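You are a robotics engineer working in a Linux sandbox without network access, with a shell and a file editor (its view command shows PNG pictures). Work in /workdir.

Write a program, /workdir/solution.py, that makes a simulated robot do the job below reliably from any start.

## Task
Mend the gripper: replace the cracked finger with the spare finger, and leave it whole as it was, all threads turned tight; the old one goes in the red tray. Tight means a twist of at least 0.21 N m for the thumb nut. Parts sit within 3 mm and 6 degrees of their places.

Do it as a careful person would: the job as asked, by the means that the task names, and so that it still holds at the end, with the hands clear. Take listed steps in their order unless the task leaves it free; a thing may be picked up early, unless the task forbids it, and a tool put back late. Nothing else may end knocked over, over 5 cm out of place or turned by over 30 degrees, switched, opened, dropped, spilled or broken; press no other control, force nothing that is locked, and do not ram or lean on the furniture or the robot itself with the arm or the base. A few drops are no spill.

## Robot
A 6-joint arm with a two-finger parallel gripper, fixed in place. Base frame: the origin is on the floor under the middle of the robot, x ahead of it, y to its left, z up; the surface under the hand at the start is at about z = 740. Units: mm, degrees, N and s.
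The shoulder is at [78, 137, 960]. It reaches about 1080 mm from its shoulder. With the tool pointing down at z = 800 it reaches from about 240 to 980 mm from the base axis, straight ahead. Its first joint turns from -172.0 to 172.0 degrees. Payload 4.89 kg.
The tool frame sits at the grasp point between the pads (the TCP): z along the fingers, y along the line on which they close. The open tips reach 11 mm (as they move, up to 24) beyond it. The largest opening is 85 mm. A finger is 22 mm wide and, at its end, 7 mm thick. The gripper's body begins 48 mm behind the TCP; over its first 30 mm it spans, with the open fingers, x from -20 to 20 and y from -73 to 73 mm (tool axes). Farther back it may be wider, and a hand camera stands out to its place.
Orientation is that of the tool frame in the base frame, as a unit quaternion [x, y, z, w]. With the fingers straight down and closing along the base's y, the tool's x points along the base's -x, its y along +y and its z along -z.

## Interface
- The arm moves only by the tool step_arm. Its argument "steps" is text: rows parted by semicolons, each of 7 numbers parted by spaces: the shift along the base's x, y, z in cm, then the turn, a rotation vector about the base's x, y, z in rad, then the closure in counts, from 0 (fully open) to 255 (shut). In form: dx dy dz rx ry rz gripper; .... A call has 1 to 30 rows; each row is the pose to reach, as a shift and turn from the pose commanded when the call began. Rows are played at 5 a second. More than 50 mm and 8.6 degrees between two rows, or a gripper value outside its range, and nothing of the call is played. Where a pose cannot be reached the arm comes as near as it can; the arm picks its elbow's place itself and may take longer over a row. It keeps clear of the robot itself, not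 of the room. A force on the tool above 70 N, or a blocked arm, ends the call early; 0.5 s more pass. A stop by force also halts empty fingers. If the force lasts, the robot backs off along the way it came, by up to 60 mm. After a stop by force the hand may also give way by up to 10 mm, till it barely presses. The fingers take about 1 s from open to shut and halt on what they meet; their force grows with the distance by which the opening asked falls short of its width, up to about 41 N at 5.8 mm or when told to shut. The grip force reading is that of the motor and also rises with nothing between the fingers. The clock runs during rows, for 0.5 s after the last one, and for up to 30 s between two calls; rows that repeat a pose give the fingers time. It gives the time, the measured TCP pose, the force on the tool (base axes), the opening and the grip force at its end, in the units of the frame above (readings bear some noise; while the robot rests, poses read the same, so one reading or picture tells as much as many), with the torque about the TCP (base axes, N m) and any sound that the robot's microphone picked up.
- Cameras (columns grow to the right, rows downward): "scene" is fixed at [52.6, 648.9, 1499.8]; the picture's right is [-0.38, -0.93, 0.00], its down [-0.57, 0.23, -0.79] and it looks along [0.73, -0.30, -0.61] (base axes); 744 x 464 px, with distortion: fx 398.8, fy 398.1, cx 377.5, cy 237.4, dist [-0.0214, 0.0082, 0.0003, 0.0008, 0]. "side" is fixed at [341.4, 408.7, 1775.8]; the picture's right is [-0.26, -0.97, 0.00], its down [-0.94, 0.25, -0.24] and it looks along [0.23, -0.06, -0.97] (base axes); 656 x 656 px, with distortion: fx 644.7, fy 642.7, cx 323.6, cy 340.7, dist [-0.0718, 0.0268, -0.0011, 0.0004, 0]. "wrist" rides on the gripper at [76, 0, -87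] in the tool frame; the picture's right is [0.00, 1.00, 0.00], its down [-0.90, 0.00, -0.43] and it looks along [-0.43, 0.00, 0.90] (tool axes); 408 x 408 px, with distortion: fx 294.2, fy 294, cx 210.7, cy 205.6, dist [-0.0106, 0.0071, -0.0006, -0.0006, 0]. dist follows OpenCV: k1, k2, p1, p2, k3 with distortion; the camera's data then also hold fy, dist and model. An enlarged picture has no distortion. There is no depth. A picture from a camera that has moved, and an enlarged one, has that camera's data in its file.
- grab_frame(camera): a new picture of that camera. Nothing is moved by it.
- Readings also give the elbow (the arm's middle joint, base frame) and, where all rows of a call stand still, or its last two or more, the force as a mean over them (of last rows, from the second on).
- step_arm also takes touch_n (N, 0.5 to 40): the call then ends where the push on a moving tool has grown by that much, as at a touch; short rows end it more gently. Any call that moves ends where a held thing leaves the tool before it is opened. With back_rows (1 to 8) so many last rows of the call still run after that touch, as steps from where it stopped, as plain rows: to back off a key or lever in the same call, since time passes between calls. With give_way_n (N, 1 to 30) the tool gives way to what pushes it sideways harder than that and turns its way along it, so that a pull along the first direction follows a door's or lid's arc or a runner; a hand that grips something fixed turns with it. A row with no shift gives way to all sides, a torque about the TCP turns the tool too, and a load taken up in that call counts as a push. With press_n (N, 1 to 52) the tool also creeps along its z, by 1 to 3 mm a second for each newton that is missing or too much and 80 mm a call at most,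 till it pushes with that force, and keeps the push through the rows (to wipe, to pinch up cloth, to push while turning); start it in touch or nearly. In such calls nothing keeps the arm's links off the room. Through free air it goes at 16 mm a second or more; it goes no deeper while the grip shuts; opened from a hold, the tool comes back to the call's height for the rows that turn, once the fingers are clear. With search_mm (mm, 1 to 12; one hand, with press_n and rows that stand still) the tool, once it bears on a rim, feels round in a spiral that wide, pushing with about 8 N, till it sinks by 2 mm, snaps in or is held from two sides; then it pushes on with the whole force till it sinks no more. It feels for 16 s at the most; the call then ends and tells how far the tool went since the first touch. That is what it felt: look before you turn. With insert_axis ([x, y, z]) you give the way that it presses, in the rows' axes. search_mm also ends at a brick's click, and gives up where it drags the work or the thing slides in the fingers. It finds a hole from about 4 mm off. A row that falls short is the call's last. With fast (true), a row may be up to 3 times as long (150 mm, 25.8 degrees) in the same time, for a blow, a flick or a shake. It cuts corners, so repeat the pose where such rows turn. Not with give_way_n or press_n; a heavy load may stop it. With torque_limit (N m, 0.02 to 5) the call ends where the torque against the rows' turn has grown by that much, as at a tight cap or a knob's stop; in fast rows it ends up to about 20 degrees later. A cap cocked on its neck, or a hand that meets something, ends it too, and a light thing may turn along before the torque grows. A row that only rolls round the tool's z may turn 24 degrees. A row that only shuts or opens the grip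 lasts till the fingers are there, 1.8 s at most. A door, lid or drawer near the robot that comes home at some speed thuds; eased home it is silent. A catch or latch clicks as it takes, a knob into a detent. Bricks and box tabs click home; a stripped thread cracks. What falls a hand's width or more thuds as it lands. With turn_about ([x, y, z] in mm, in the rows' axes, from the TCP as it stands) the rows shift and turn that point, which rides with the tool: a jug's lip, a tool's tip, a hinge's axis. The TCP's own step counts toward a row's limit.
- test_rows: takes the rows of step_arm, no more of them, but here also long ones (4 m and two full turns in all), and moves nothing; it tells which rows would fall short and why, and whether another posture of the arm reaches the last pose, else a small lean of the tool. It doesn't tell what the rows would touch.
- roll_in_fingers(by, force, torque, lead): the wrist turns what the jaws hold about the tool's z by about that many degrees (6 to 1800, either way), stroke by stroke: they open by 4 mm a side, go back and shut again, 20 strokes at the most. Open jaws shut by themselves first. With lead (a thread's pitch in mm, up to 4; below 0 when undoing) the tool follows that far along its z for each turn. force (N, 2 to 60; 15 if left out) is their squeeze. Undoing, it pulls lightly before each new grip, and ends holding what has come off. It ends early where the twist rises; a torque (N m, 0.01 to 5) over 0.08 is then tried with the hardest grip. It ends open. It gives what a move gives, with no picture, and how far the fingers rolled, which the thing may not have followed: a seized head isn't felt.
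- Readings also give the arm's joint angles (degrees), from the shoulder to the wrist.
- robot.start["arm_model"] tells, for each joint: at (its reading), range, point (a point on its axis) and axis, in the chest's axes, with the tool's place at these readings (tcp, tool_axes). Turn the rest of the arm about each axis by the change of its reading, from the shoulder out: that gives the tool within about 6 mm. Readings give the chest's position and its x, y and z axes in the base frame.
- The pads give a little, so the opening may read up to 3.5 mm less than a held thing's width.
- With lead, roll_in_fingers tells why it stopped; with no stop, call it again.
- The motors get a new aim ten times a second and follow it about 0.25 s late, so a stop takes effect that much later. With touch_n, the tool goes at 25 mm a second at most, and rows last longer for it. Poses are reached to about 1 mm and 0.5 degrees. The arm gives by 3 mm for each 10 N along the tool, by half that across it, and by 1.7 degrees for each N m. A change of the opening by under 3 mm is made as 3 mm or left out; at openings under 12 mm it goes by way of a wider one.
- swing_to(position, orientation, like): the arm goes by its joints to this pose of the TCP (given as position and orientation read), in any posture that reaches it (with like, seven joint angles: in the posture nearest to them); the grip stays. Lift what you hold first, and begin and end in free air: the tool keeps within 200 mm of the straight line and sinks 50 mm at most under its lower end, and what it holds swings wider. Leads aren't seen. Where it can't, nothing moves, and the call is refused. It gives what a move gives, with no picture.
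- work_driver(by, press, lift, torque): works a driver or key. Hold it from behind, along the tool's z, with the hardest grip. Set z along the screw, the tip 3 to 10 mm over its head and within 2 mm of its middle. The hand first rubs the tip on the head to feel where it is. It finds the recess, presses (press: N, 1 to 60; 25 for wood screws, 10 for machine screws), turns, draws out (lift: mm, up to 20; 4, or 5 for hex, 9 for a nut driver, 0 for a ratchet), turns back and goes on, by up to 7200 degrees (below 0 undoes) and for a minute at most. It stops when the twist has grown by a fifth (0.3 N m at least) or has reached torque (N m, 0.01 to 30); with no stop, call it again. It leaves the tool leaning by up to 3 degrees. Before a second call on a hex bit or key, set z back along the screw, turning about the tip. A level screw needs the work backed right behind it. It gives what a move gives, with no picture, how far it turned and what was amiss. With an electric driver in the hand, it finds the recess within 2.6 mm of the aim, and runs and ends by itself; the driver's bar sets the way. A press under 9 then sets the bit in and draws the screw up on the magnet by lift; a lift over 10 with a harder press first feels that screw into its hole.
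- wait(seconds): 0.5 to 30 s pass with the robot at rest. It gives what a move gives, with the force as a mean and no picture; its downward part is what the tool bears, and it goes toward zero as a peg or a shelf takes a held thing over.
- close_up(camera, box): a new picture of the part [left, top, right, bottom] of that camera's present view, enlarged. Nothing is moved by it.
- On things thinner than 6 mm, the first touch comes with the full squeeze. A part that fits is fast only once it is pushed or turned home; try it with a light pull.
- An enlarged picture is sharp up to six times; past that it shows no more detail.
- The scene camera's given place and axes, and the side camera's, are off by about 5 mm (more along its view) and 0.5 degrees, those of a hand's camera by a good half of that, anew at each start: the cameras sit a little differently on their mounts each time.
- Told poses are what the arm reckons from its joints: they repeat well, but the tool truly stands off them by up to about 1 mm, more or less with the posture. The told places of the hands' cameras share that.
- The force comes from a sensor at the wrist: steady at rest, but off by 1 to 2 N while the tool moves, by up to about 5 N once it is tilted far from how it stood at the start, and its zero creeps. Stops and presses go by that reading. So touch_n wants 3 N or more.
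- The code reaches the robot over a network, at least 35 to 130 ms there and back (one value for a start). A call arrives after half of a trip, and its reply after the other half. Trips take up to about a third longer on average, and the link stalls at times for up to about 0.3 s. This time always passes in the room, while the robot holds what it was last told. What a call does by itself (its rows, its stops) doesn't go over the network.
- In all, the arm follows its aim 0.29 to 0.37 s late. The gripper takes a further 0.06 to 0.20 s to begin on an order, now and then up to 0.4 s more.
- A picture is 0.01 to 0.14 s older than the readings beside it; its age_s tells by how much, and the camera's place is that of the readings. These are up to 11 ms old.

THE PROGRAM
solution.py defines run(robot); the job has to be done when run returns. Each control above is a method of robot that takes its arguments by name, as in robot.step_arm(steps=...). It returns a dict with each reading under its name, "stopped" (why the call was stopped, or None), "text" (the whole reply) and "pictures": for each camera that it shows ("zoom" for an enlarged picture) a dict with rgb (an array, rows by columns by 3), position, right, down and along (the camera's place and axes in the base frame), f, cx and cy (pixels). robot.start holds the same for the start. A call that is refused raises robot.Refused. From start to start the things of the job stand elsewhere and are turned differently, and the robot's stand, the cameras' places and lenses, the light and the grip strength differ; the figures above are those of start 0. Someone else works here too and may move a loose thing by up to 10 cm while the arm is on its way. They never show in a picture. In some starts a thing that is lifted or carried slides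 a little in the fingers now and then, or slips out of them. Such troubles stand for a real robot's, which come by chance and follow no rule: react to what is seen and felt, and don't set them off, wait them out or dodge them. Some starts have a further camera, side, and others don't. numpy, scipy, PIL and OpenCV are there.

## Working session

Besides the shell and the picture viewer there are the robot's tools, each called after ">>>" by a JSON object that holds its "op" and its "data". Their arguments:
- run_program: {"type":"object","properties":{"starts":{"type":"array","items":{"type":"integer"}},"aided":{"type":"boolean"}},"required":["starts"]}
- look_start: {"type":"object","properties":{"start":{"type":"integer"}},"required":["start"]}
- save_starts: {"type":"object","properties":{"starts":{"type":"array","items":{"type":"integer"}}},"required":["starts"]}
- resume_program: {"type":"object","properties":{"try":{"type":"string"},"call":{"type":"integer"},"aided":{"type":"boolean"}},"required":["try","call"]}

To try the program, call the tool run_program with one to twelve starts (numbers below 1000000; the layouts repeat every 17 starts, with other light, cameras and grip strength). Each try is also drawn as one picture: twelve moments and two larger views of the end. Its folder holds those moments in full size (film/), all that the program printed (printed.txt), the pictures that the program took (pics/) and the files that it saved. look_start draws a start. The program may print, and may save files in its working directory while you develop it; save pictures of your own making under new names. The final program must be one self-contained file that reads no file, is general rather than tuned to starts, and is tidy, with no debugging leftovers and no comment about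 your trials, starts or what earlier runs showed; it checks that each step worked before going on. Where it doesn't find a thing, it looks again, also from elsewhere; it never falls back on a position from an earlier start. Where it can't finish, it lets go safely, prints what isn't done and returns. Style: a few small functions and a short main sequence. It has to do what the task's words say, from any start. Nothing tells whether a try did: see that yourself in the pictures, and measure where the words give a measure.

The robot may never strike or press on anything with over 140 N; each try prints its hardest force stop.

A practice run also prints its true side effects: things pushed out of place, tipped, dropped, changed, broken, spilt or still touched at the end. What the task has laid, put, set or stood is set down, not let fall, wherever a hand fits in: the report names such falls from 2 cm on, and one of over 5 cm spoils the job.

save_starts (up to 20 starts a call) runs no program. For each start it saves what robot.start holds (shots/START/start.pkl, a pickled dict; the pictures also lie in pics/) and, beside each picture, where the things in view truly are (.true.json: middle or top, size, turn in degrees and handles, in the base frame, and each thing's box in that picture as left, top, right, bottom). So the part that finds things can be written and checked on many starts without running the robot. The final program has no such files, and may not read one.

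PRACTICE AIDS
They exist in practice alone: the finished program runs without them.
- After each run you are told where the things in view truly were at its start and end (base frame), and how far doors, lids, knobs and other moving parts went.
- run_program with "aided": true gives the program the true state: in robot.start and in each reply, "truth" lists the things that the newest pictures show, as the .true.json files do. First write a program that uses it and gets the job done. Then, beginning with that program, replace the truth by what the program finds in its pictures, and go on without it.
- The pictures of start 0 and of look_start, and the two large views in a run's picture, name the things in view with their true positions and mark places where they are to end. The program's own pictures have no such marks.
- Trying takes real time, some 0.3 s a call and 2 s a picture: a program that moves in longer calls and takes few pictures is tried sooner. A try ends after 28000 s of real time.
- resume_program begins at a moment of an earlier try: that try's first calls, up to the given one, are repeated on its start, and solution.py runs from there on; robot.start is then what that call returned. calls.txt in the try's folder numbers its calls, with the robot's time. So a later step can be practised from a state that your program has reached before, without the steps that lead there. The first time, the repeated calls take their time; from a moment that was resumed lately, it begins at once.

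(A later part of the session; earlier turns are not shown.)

View /workdir/runs/054_start620023/film.png

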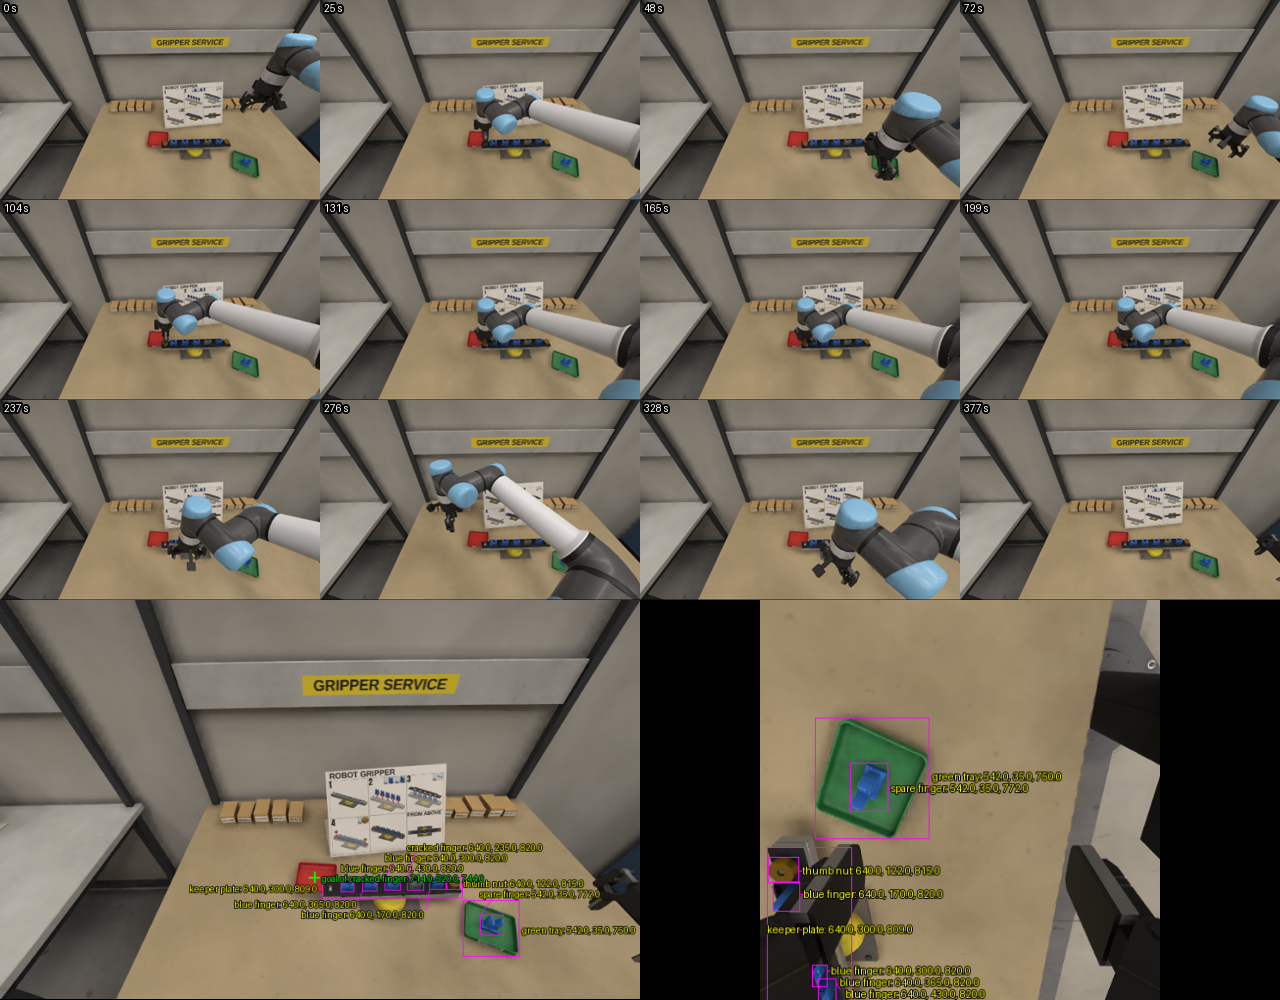

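>>> {"op": "run_program", "data": {"starts": [730025,730026,730027,730028,730029,730030,730031,730032,730033,730034,730035,730036]}}

```text
start 730025: the program ran to its end; ended at 1023 s after 377 calls; force stops 0; side effects: none; picture: runs/055_start730025/film.png
truly, at the start (base frame, mm): blue finger middle [640.0, 380.0, 820.0], turned -90.0 degrees; blue finger middle [640.0, 315.0, 820.0], turned -90.0 degrees; blue finger middle [640.0, 250.0, 820.0], turned -90.0 degrees; spare finger middle [770.0, -58.0, 772.0], turned -61.0 degrees; blue finger middle [640.0, 120.0, 820.0], turned -90.0 degrees; keeper plate middle [640.0, 250.0, 809.0], turned -90.0 degrees; thumb nut middle [640.0, 428.0, 815.0], turned -90.0 degrees; thumb nut middle [640.0, 72.0, 815.0], turned -90.0 degrees; cracked finger middle [640.0, 185.0, 820.0], turned -90.0 degrees; red tray top [602.0, 467.0, 744.0], turned 67.0 degrees; leaflet middle [858.0, 322.0, 873.0], turned -91.0 degrees; green tray middle [770.0, -58.0, 750.0], turned -61.0 degrees
truly, at the end (base frame, mm): blue finger middle [640.0, 380.0, 820.0], turned -90.0 degrees; blue finger middle [640.0, 315.0, 820.0], turned -90.0 degrees; blue finger middle [640.0, 250.0, 820.0], turned -90.0 degrees; spare finger middle [640.0, 185.0, 820.0], turned -90.0 degrees; blue finger middle [640.0, 120.0, 820.0], turned -90.0 degrees; keeper plate middle [640.0, 251.0, 809.0], turned -90.0 degrees; thumb nut middle [640.0, 428.0, 815.0], turned -94.0 degrees; thumb nut middle [640.0, 72.0, 815.0], turned -94.0 degrees; cracked finger middle [587.0, 472.0, 772.0], turned -23.0 degrees; red tray top [602.0, 467.0, 744.0], turned 67.0 degrees; green tray middle [770.0, -58.0, 750.0], turned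 -61.0 degrees; leaflet middle [858.0, 322.0, 873.0], turned -91.0 degrees
The gripper is mended.

start 730026: the program ran to its end; ended at 1333 s after 487 calls; force stops 0; side effects: none; picture: runs/055_start730026/film.png
truly, at the start (base frame, mm): blue finger middle [740.0, 480.0, 820.0], turned -90.0 degrees; blue finger middle [740.0, 415.0, 820.0], turned -90.0 degrees; blue finger middle [740.0, 350.0, 820.0], turned -90.0 degrees; spare finger middle [675.0, 125.0, 772.0], turned -52.0 degrees; blue finger middle [740.0, 220.0, 820.0], turned -90.0 degrees; keeper plate middle [740.0, 350.0, 809.0], turned -90.0 degrees; thumb nut middle [740.0, 528.0, 815.0], turned -90.0 degrees; thumb nut middle [740.0, 172.0, 815.0], turned -90.0 degrees; cracked finger middle [740.0, 285.0, 820.0], turned -90.0 degrees; red tray top [663.0, 571.0, 744.0], turned 88.0 degrees
truly, at the end (base frame, mm): blue finger middle [740.0, 480.0, 820.0], turned -90.0 degrees; blue finger middle [740.0, 415.0, 820.0], turned -90.0 degrees; blue finger middle [740.0, 350.0, 820.0], turned -90.0 degrees; spare finger middle [740.0, 285.0, 820.0], turned -90.0 degrees; blue finger middle [740.0, 220.0, 820.0], turned -90.0 degrees; keeper plate middle [741.0, 351.0, 809.0], turned -90.0 degrees; thumb nut middle [740.0, 528.0, 815.0], turned -94.0 degrees; thumb nut middle [740.0, 172.0, 815.0], turned -94.0 degrees; cracked finger middle [664.0, 571.0, 772.0], turned -92.0 degrees; red tray top [663.0, 571.0, 744.0], turned 88.0 degrees; green tray middle [678.0, 121.0, 750.0], turned -50.0 degrees; leaflet middle [998.0, 336.0, 873.0], turned -89.0 degrees
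Setback: the right thumb nut did not get to its place.
The gripper is mended.

start 730027: the program ran to its end; ended at 1021 s after 381 calls; force stops 0; side effects: none; picture: runs/055_start730027/film.png
truly, at the start (base frame, mm): blue finger middle [380.0, -640.0, 820.0], turned 180.0 degrees; blue finger middle [315.0, -640.0, 820.0], turned 180.0 degrees; blue finger middle [250.0, -640.0, 820.0], turned 180.0 degrees; spare finger middle [47.0, -515.0, 772.0], turned -149.0 degrees; blue finger middle [120.0, -640.0, 820.0], turned 180.0 degrees; keeper plate middle [250.0, -640.0, 809.0], turned 180.0 degrees; thumb nut middle [428.0, -640.0, 815.0], turned 180.0 degrees; thumb nut middle [72.0, -640.0, 815.0], turned 180.0 degrees; cracked finger middle [185.0, -640.0, 820.0], turned 180.0 degrees; red tray top [464.0, -625.0, 744.0], turned 144.0 degrees
truly, at the end (base frame, mm): blue finger middle [380.0, -640.0, 820.0], turned -180.0 degrees; blue finger middle [315.0, -640.0, 820.0], turned 180.0 degrees; blue finger middle [250.0, -640.0, 820.0], turned 180.0 degrees; spare finger middle [185.0, -640.0, 820.0], turned -180.0 degrees; blue finger middle [120.0, -640.0, 820.0], turned -180.0 degrees; keeper plate middle [251.0, -640.0, 809.0], turned -180.0 degrees; thumb nut middle [428.0, -640.0, 815.0], turned 176.0 degrees; thumb nut middle [72.0, -640.0, 815.0], turned 176.0 degrees; cracked finger middle [488.0, -632.0, 772.0], turned -7.0 degrees; red tray top [464.0, -625.0, 744.0], turned 144.0 degrees; green tray middle [47.0, -515.0, 750.0], turned -149.0 degrees; leaflet middle [225.0, -916.0, 873.0], turned -170.0 degrees
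The gripper is mended.

start 730028: the program ran to its end; ended at 1321 s after 471 calls; force stops 0; side effects: none; picture: runs/055_start730028/film.png
truly, at the start (base frame, mm): blue finger middle [640.0, 380.0, 820.0], turned -90.0 degrees; blue finger middle [640.0, 315.0, 820.0], turned -90.0 degrees; blue finger middle [640.0, 250.0, 820.0], turned -90.0 degrees; spare finger middle [696.0, -46.0, 772.0], turned -83.0 degrees; blue finger middle [640.0, 120.0, 820.0], turned -90.0 degrees; keeper plate middle [640.0, 250.0, 809.0], turned -90.0 degrees; thumb nut middle [640.0, 428.0, 815.0], turned -90.0 degrees; thumb nut middle [640.0, 72.0, 815.0], turned -90.0 degrees; cracked finger middle [640.0, 185.0, 820.0], turned -90.0 degrees; red tray top [682.0, 509.0, 744.0], turned -20.0 degrees; red tray middle [682.0, 509.0, 750.0], turned -20.0 degrees
truly, at the end (base frame, mm): blue finger middle [640.0, 380.0, 820.0], turned -90.0 degrees; blue finger middle [640.0, 315.0, 820.0], turned -90.0 degrees; blue finger middle [640.0, 250.0, 820.0], turned -90.0 degrees; spare finger middle [640.0, 185.0, 820.0], turned -90.0 degrees; blue finger middle [640.0, 120.0, 820.0], turned -90.0 degrees; keeper plate middle [640.0, 250.0, 809.0], turned -90.0 degrees; thumb nut middle [640.0, 428.0, 815.0], turned -94.0 degrees; thumb nut middle [640.0, 72.0, 815.0], turned -94.0 degrees; cracked finger middle [682.0, 508.0, 772.0], turned 100.0 degrees; red tray top [682.0, 509.0, 744.0], turned -20.0 degrees; green tray middle [696.0, -46.0, 750.0], turned -83.0 degrees; leaflet middle [928.0, 227.0, 873.0], turned -101.0 degrees
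Setback: the cracked finger did not get to its place.
The gripper is mended.

start 730029: the program ran to its end; ended at 1206 s after 435 calls; force stops 0; side effects: none; picture: runs/055_start730029/film.png
truly, at the start (base frame, mm): blue finger middle [640.0, 430.0, 820.0], turned -90.0 degrees; blue finger middle [640.0, 365.0, 820.0], turned -90.0 degrees; blue finger middle [640.0, 300.0, 820.0], turned -90.0 degrees; spare finger middle [525.0, 65.0, 772.0], turned -88.0 degrees; blue finger middle [640.0, 170.0, 820.0], turned -90.0 degrees; keeper plate middle [640.0, 300.0, 809.0], turned -90.0 degrees; thumb nut middle [640.0, 478.0, 815.0], turned -90.0 degrees; thumb nut middle [640.0, 122.0, 815.0], turned -90.0 degrees; cracked finger middle [640.0, 235.0, 820.0], turned -90.0 degrees; red tray top [674.0, 495.0, 744.0], turned 31.0 degrees; green tray middle [525.0, 65.0, 750.0], turned -88.0 degrees; red tray middle [674.0, 495.0, 750.0], turned 31.0 degrees
truly, at the end (base frame, mm): blue finger middle [640.0, 430.0, 820.0], turned -90.0 degrees; blue finger middle [640.0, 365.0, 820.0], turned -90.0 degrees; blue finger middle [640.0, 300.0, 820.0], turned -90.0 degrees; spare finger middle [640.0, 235.0, 820.0], turned -90.0 degrees; blue finger middle [640.0, 170.0, 820.0], turned -90.0 degrees; keeper plate middle [640.0, 301.0, 809.0], turned -90.0 degrees; thumb nut middle [640.0, 478.0, 815.0], turned -97.0 degrees; thumb nut middle [640.0, 122.0, 815.0], turned -94.0 degrees; cracked finger middle [692.0, 497.0, 772.0], turned -179.0 degrees; red tray top [674.0, 495.0, 744.0], turned 31.0 degrees; green tray middle [525.0, 65.0, 750.0], turned -88.0 degrees; leaflet middle [931.0, 297.0, 873.0], turned -87.0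 degrees; red tray middle [674.0, 495.0, 750.0], turned 31.0 degrees
Setback: the keeper plate did not get to its place.
The gripper is mended.

start 730030: the program ran to its end; ended at 837 s after 272 calls; force stops 0; side effects: none; picture: runs/055_start730030/film.png
truly, at the start (base frame, mm): blue finger middle [640.0, 430.0, 820.0], turned -90.0 degrees; blue finger middle [640.0, 365.0, 820.0], turned -90.0 degrees; blue finger middle [640.0, 300.0, 820.0], turned -90.0 degrees; spare finger middle [542.0, 35.0, 772.0], turned -116.0 degrees; blue finger middle [640.0, 170.0, 820.0], turned -90.0 degrees; keeper plate middle [640.0, 300.0, 809.0], turned -90.0 degrees; thumb nut middle [640.0, 478.0, 815.0], turned -90.0 degrees; thumb nut middle [640.0, 122.0, 815.0], turned -90.0 degrees; cracked finger middle [640.0, 235.0, 820.0], turned -90.0 degrees; red tray top [714.0, 520.0, 744.0], turned -96.0 degrees; green tray middle [542.0, 35.0, 750.0], turned -116.0 degrees
truly, at the end (base frame, mm): blue finger middle [640.0, 430.0, 820.0], turned -90.0 degrees; blue finger middle [640.0, 365.0, 820.0], turned -90.0 degrees; blue finger middle [640.0, 300.0, 820.0], turned -90.0 degrees; spare finger middle [540.0, 34.0, 772.0], turned -116.0 degrees; blue finger middle [640.0, 170.0, 820.0], turned -90.0 degrees; keeper plate middle [639.0, 300.0, 809.0], turned -90.0 degrees; thumb nut middle [474.0, 410.0, 749.0], turned -68.0 degrees; thumb nut middle [673.0, 193.0, 749.0], turned -113.0 degrees; cracked finger middle [640.0, 235.0, 820.0], turned -90.0 degrees; red tray top [714.0, 520.0, 744.0], turned -96.0 degrees; leaflet middle [915.0, 269.0, 873.0], turned -85.0 degrees; green tray middle [538.0, 32.0, 750.0], turned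 -115.0 degrees; red tray middle [714.0, 520.0, 750.0], turned -96.0 degrees; box of shims middle [1029.0, 0.0, 768.0], turned -89.0 degrees
Setback: the right thumb nut did not get to its place.
Setback: the right thumb nut could not be gripped.
Setback: the right thumb nut could not be gripped.
Setback: the right thumb nut could not be gripped.
Setback: the right thumb nut could not be gripped.
Setback: the right thumb nut could not be gripped.
Setback: the right thumb nut could not be gripped.
Stopped: it went wrong too often. Not done: take off the right thumb nut, take off the keeper plate, discard the cracked finger, put on the spare finger, refit the keeper plate, screw on the left thumb nut, screw on the right thumb nut.

start 730031: the program ran to its end; ended at 1060 s after 376 calls; force stops 0; side effects: none; picture: runs/055_start730031/film.png
truly, at the start (base frame, mm): blue finger middle [640.0, 480.0, 820.0], turned -90.0 degrees; blue finger middle [640.0, 415.0, 820.0], turned -90.0 degrees; blue finger middle [640.0, 350.0, 820.0], turned -90.0 degrees; spare finger middle [589.0, 42.0, 772.0], turned -125.0 degrees; blue finger middle [640.0, 220.0, 820.0], turned -90.0 degrees; keeper plate middle [640.0, 350.0, 809.0], turned -90.0 degrees; thumb nut middle [640.0, 528.0, 815.0], turned -90.0 degrees; thumb nut middle [640.0, 172.0, 815.0], turned -90.0 degrees; cracked finger middle [640.0, 285.0, 820.0], turned -90.0 degrees; red tray top [636.0, 627.0, 744.0], turned -152.0 degrees
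truly, at the end (base frame, mm): blue finger middle [640.0, 480.0, 820.0], turned -90.0 degrees; blue finger middle [640.0, 415.0, 820.0], turned -90.0 degrees; blue finger middle [640.0, 350.0, 820.0], turned -90.0 degrees; spare finger middle [640.0, 285.0, 820.0], turned -90.0 degrees; blue finger middle [640.0, 220.0, 820.0], turned -90.0 degrees; keeper plate middle [641.0, 351.0, 809.0], turned -90.0 degrees; thumb nut middle [640.0, 528.0, 815.0], turned -90.0 degrees; thumb nut middle [640.0, 172.0, 815.0], turned -94.0 degrees; cracked finger middle [637.0, 628.0, 772.0], turned -92.0 degrees; red tray top [636.0, 627.0, 744.0], turned -152.0 degrees; green tray middle [589.0, 42.0, 750.0], turned -125.0 degrees; leaflet middle [831.0, 328.0, 873.0], turned -90.0 degrees
The gripper is mended.

start 730032: the program ran to its end; ended at 1142 s after 414 calls; force stops 0; side effects: none; picture: runs/055_start730032/film.png
truly, at the start (base frame, mm): blue finger middle [740.0, 80.0, 820.0], turned -90.0 degrees; blue finger middle [740.0, 15.0, 820.0], turned -90.0 degrees; blue finger middle [740.0, -50.0, 820.0], turned -90.0 degrees; spare finger middle [781.0, -385.0, 772.0], turned -78.0 degrees; blue finger middle [740.0, -180.0, 820.0], turned -90.0 degrees; keeper plate middle [740.0, -50.0, 809.0], turned -90.0 degrees; thumb nut middle [740.0, 128.0, 815.0], turned -90.0 degrees; thumb nut middle [740.0, -228.0, 815.0], turned -90.0 degrees; cracked finger middle [740.0, -115.0, 820.0], turned -90.0 degrees; red tray top [716.0, 159.0, 744.0], turned 146.0 degrees
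truly, at the end (base frame, mm): blue finger middle [740.0, 80.0, 820.0], turned -90.0 degrees; blue finger middle [740.0, 15.0, 820.0], turned -90.0 degrees; blue finger middle [740.0, -50.0, 820.0], turned -90.0 degrees; spare finger middle [740.0, -115.0, 820.0], turned -90.0 degrees; blue finger middle [740.0, -180.0, 820.0], turned -90.0 degrees; keeper plate middle [740.0, -50.0, 809.0], turned -90.0 degrees; thumb nut middle [740.0, 128.0, 815.0], turned -91.0 degrees; thumb nut middle [740.0, -228.0, 815.0], turned -94.0 degrees; cracked finger middle [702.0, 179.0, 772.0], turned -64.0 degrees; red tray top [716.0, 159.0, 744.0], turned 146.0 degrees; green tray middle [781.0, -385.0, 750.0], turned -78.0 degrees; leaflet middle [930.0, -60.0, 873.0], turned -87.0 degrees
Setback: the cracked finger did not get to its place.
The gripper is mended.

start 730033: the program ran to its end; ended at 1108 s after 404 calls; force stops 0; side effects: none; picture: runs/055_start730033/film.png
truly, at the start (base frame, mm): blue finger middle [640.0, 430.0, 820.0], turned -90.0 degrees; blue finger middle [640.0, 365.0, 820.0], turned -90.0 degrees; blue finger middle [640.0, 300.0, 820.0], turned -90.0 degrees; spare finger middle [538.0, 41.0, 772.0], turned -111.0 degrees; blue finger middle [640.0, 170.0, 820.0], turned -90.0 degrees; keeper plate middle [640.0, 300.0, 809.0], turned -90.0 degrees; thumb nut middle [640.0, 478.0, 815.0], turned -90.0 degrees; thumb nut middle [640.0, 122.0, 815.0], turned -90.0 degrees; cracked finger middle [640.0, 235.0, 820.0], turned -90.0 degrees; red tray top [672.0, 547.0, 744.0], turned -106.0 degrees
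truly, at the end (base frame, mm): blue finger middle [640.0, 430.0, 820.0], turned -90.0 degrees; blue finger middle [640.0, 365.0, 820.0], turned -90.0 degrees; blue finger middle [640.0, 300.0, 820.0], turned -90.0 degrees; spare finger middle [640.0, 235.0, 820.0], turned -90.0 degrees; blue finger middle [640.0, 170.0, 820.0], turned -90.0 degrees; keeper plate middle [641.0, 301.0, 809.0], turned -90.0 degrees; thumb nut middle [640.0, 478.0, 815.0], turned -94.0 degrees; thumb nut middle [640.0, 122.0, 815.0], turned -85.0 degrees; cracked finger middle [672.0, 546.0, 772.0], turned -76.0 degrees; red tray top [672.0, 547.0, 744.0], turned -106.0 degrees; green tray middle [538.0, 41.0, 750.0], turned -111.0 degrees; leaflet middle [908.0, 313.0, 873.0], turned -80.0 degrees
Setback: the right thumb nut could not be gripped.
The gripper is mended.

start 730034: the program ran to its end; ended at 1074 s after 375 calls; force stops 0; side effects: none; picture: runs/055_start730034/film.png
truly, at the start (base frame, mm): blue finger middle [640.0, 580.0, 820.0], turned -90.0 degrees; blue finger middle [640.0, 515.0, 820.0], turned -90.0 degrees; blue finger middle [640.0, 450.0, 820.0], turned -90.0 degrees; spare finger middle [569.0, 235.0, 772.0], turned -98.0 degrees; blue finger middle [640.0, 320.0, 820.0], turned -90.0 degrees; keeper plate middle [640.0, 450.0, 809.0], turned -90.0 degrees; thumb nut middle [640.0, 628.0, 815.0], turned -90.0 degrees; thumb nut middle [640.0, 272.0, 815.0], turned -90.0 degrees; cracked finger middle [640.0, 385.0, 820.0], turned -90.0 degrees; red tray top [610.0, 722.0, 744.0], turned 86.0 degrees; green tray middle [569.0, 235.0, 750.0], turned -98.0 degrees
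truly, at the end (base frame, mm): blue finger middle [640.0, 580.0, 820.0], turned -90.0 degrees; blue finger middle [640.0, 515.0, 820.0], turned -90.0 degrees; blue finger middle [640.0, 450.0, 820.0], turned -90.0 degrees; spare finger middle [640.0, 385.0, 820.0], turned -90.0 degrees; blue finger middle [640.0, 320.0, 820.0], turned -90.0 degrees; keeper plate middle [640.0, 451.0, 809.0], turned -90.0 degrees; thumb nut middle [640.0, 628.0, 815.0], turned -94.0 degrees; thumb nut middle [640.0, 272.0, 815.0], turned -90.0 degrees; cracked finger middle [610.0, 722.0, 772.0], turned -94.0 degrees; red tray top [610.0, 722.0, 744.0], turned 87.0 degrees; green tray middle [569.0, 235.0, 750.0], turned -98.0 degrees; leaflet middle [857.0, 457.0, 873.0], turned -96.0 degrees
The gripper is mended.

start 730035: the program ran to its end; ended at 1001 s after 374 calls; force stops 0; side effects: none; picture: runs/055_start730035/film.png
truly, at the start (base frame, mm): blue finger middle [640.0, 480.0, 820.0], turned -90.0 degrees; blue finger middle [640.0, 415.0, 820.0], turned -90.0 degrees; blue finger middle [640.0, 350.0, 820.0], turned -90.0 degrees; spare finger middle [750.0, 72.0, 772.0], turned -123.0 degrees; blue finger middle [640.0, 220.0, 820.0], turned -90.0 degrees; keeper plate middle [640.0, 350.0, 809.0], turned -90.0 degrees; thumb nut middle [640.0, 528.0, 815.0], turned -90.0 degrees; thumb nut middle [640.0, 172.0, 815.0], turned -90.0 degrees; cracked finger middle [640.0, 285.0, 820.0], turned -90.0 degrees; red tray top [545.0, 543.0, 744.0], turned 94.0 degrees; red tray middle [545.0, 543.0, 750.0], turned 94.0 degrees
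truly, at the end (base frame, mm): blue finger middle [640.0, 480.0, 820.0], turned -90.0 degrees; blue finger middle [640.0, 415.0, 820.0], turned -90.0 degrees; blue finger middle [640.0, 350.0, 820.0], turned -90.0 degrees; spare finger middle [640.0, 285.0, 820.0], turned -90.0 degrees; blue finger middle [640.0, 220.0, 820.0], turned -90.0 degrees; keeper plate middle [640.0, 351.0, 809.0], turned -90.0 degrees; thumb nut middle [640.0, 528.0, 815.0], turned -83.0 degrees; thumb nut middle [640.0, 172.0, 815.0], turned -94.0 degrees; cracked finger middle [546.0, 543.0, 772.0], turned -86.0 degrees; red tray top [545.0, 543.0, 744.0], turned 94.0 degrees; green tray middle [750.0, 72.0, 750.0], turned -123.0 degrees; leaflet middle [866.0, 441.0, 873.0], turned -90.0 degrees
The gripper is mended.

start 730036: the program ran to its end; ended at 1091 s after 376 calls; force stops 0; side effects: none; picture: runs/055_start730036/film.png
truly, at the start (base frame, mm): blue finger middle [740.0, 530.0, 820.0], turned -90.0 degrees; blue finger middle [740.0, 465.0, 820.0], turned -90.0 degrees; blue finger middle [740.0, 400.0, 820.0], turned -90.0 degrees; spare finger middle [666.0, 113.0, 772.0], turned -85.0 degrees; blue finger middle [740.0, 270.0, 820.0], turned -90.0 degrees; keeper plate middle [740.0, 400.0, 809.0], turned -90.0 degrees; thumb nut middle [740.0, 578.0, 815.0], turned -90.0 degrees; thumb nut middle [740.0, 222.0, 815.0], turned -90.0 degrees; cracked finger middle [740.0, 335.0, 820.0], turned -90.0 degrees; red tray top [765.0, 635.0, 744.0], turned 156.0 degrees; green tray middle [666.0, 113.0, 750.0], turned -85.0 degrees
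truly, at the end (base frame, mm): blue finger middle [740.0, 530.0, 820.0], turned -90.0 degrees; blue finger middle [740.0, 465.0, 820.0], turned -90.0 degrees; blue finger middle [740.0, 400.0, 820.0], turned -90.0 degrees; spare finger middle [740.0, 335.0, 820.0], turned -90.0 degrees; blue finger middle [740.0, 270.0, 820.0], turned -90.0 degrees; keeper plate middle [740.0, 401.0, 809.0], turned -90.0 degrees; thumb nut middle [740.0, 578.0, 815.0], turned -94.0 degrees; thumb nut middle [740.0, 222.0, 815.0], turned -90.0 degrees; cracked finger middle [760.0, 641.0, 772.0], turned 63.0 degrees; red tray top [765.0, 635.0, 744.0], turned 156.0 degrees; green tray middle [666.0, 113.0, 750.0], turned -85.0 degrees; leaflet middle [1004.0, 413.0, 873.0], turned -81.0 degrees
The gripper is mended.
```

```bash
cd /workdir && cmp solution.py old/v48/solution.py && wc -l solution.py && ls runs/055_start730030 runs/055_start730030/film && cat runs/055_start730030/printed.txt && tail -30 runs/055_start730030/calls.txt
```

```text
1194 solution.py
runs/055_start730030:
calls.txt
film
film.png
pics
printed.txt
solution.py

runs/055_start730030/film:
00_0s.png
01_27s.png
02_63s.png
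03_108s.png
04_146s.png
05_191s.png
06_254s.png
07_325s.png
08_409s.png
09_515s.png
10_677s.png
11_837s.png
Setback: the right thumb nut did not get to its place.
Setback: the right thumb nut could not be gripped.
Setback: the right thumb nut could not be gripped.
Setback: the right thumb nut could not be gripped.
Setback: the right thumb nut could not be gripped.
Setback: the right thumb nut could not be gripped.
Setback: the right thumb nut could not be gripped.
Stopped: it went wrong too often. Not done: take off the right thumb nut, take off the keeper plate, discard the cracked finger, put on the spare finger, refit the keeper plate, screw on the left thumb nut, screw on the right thumb nut.
243 761.2 s step_arm
244 762.9 s step_arm
245 767.6 s step_arm
246 767.7 s grab_frame
247 771.6 s step_arm
248 771.7 s grab_frame
249 776.0 s step_arm
250 776.1 s grab_frame
251 777.5 s step_arm
252 782.2 s step_arm
253 784.2 s step_arm
254 784.3 s grab_frame
255 788.4 s step_arm
256 788.5 s grab_frame
257 793.4 s step_arm
258 793.6 s grab_frame
259 799.2 s step_arm
260 801.3 s step_arm
261 801.4 s close_up
262 803.9 s step_arm
263 804.0 s close_up
264 806.5 s step_arm
265 806.5 s close_up
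266 824.0 s step_arm
267 827.9 s step_arm
268 829.0 s step_arm
269 830.1 s step_arm
270 833.7 s step_arm
271 835.4 s step_arm
272 836.8 s step_arm
```

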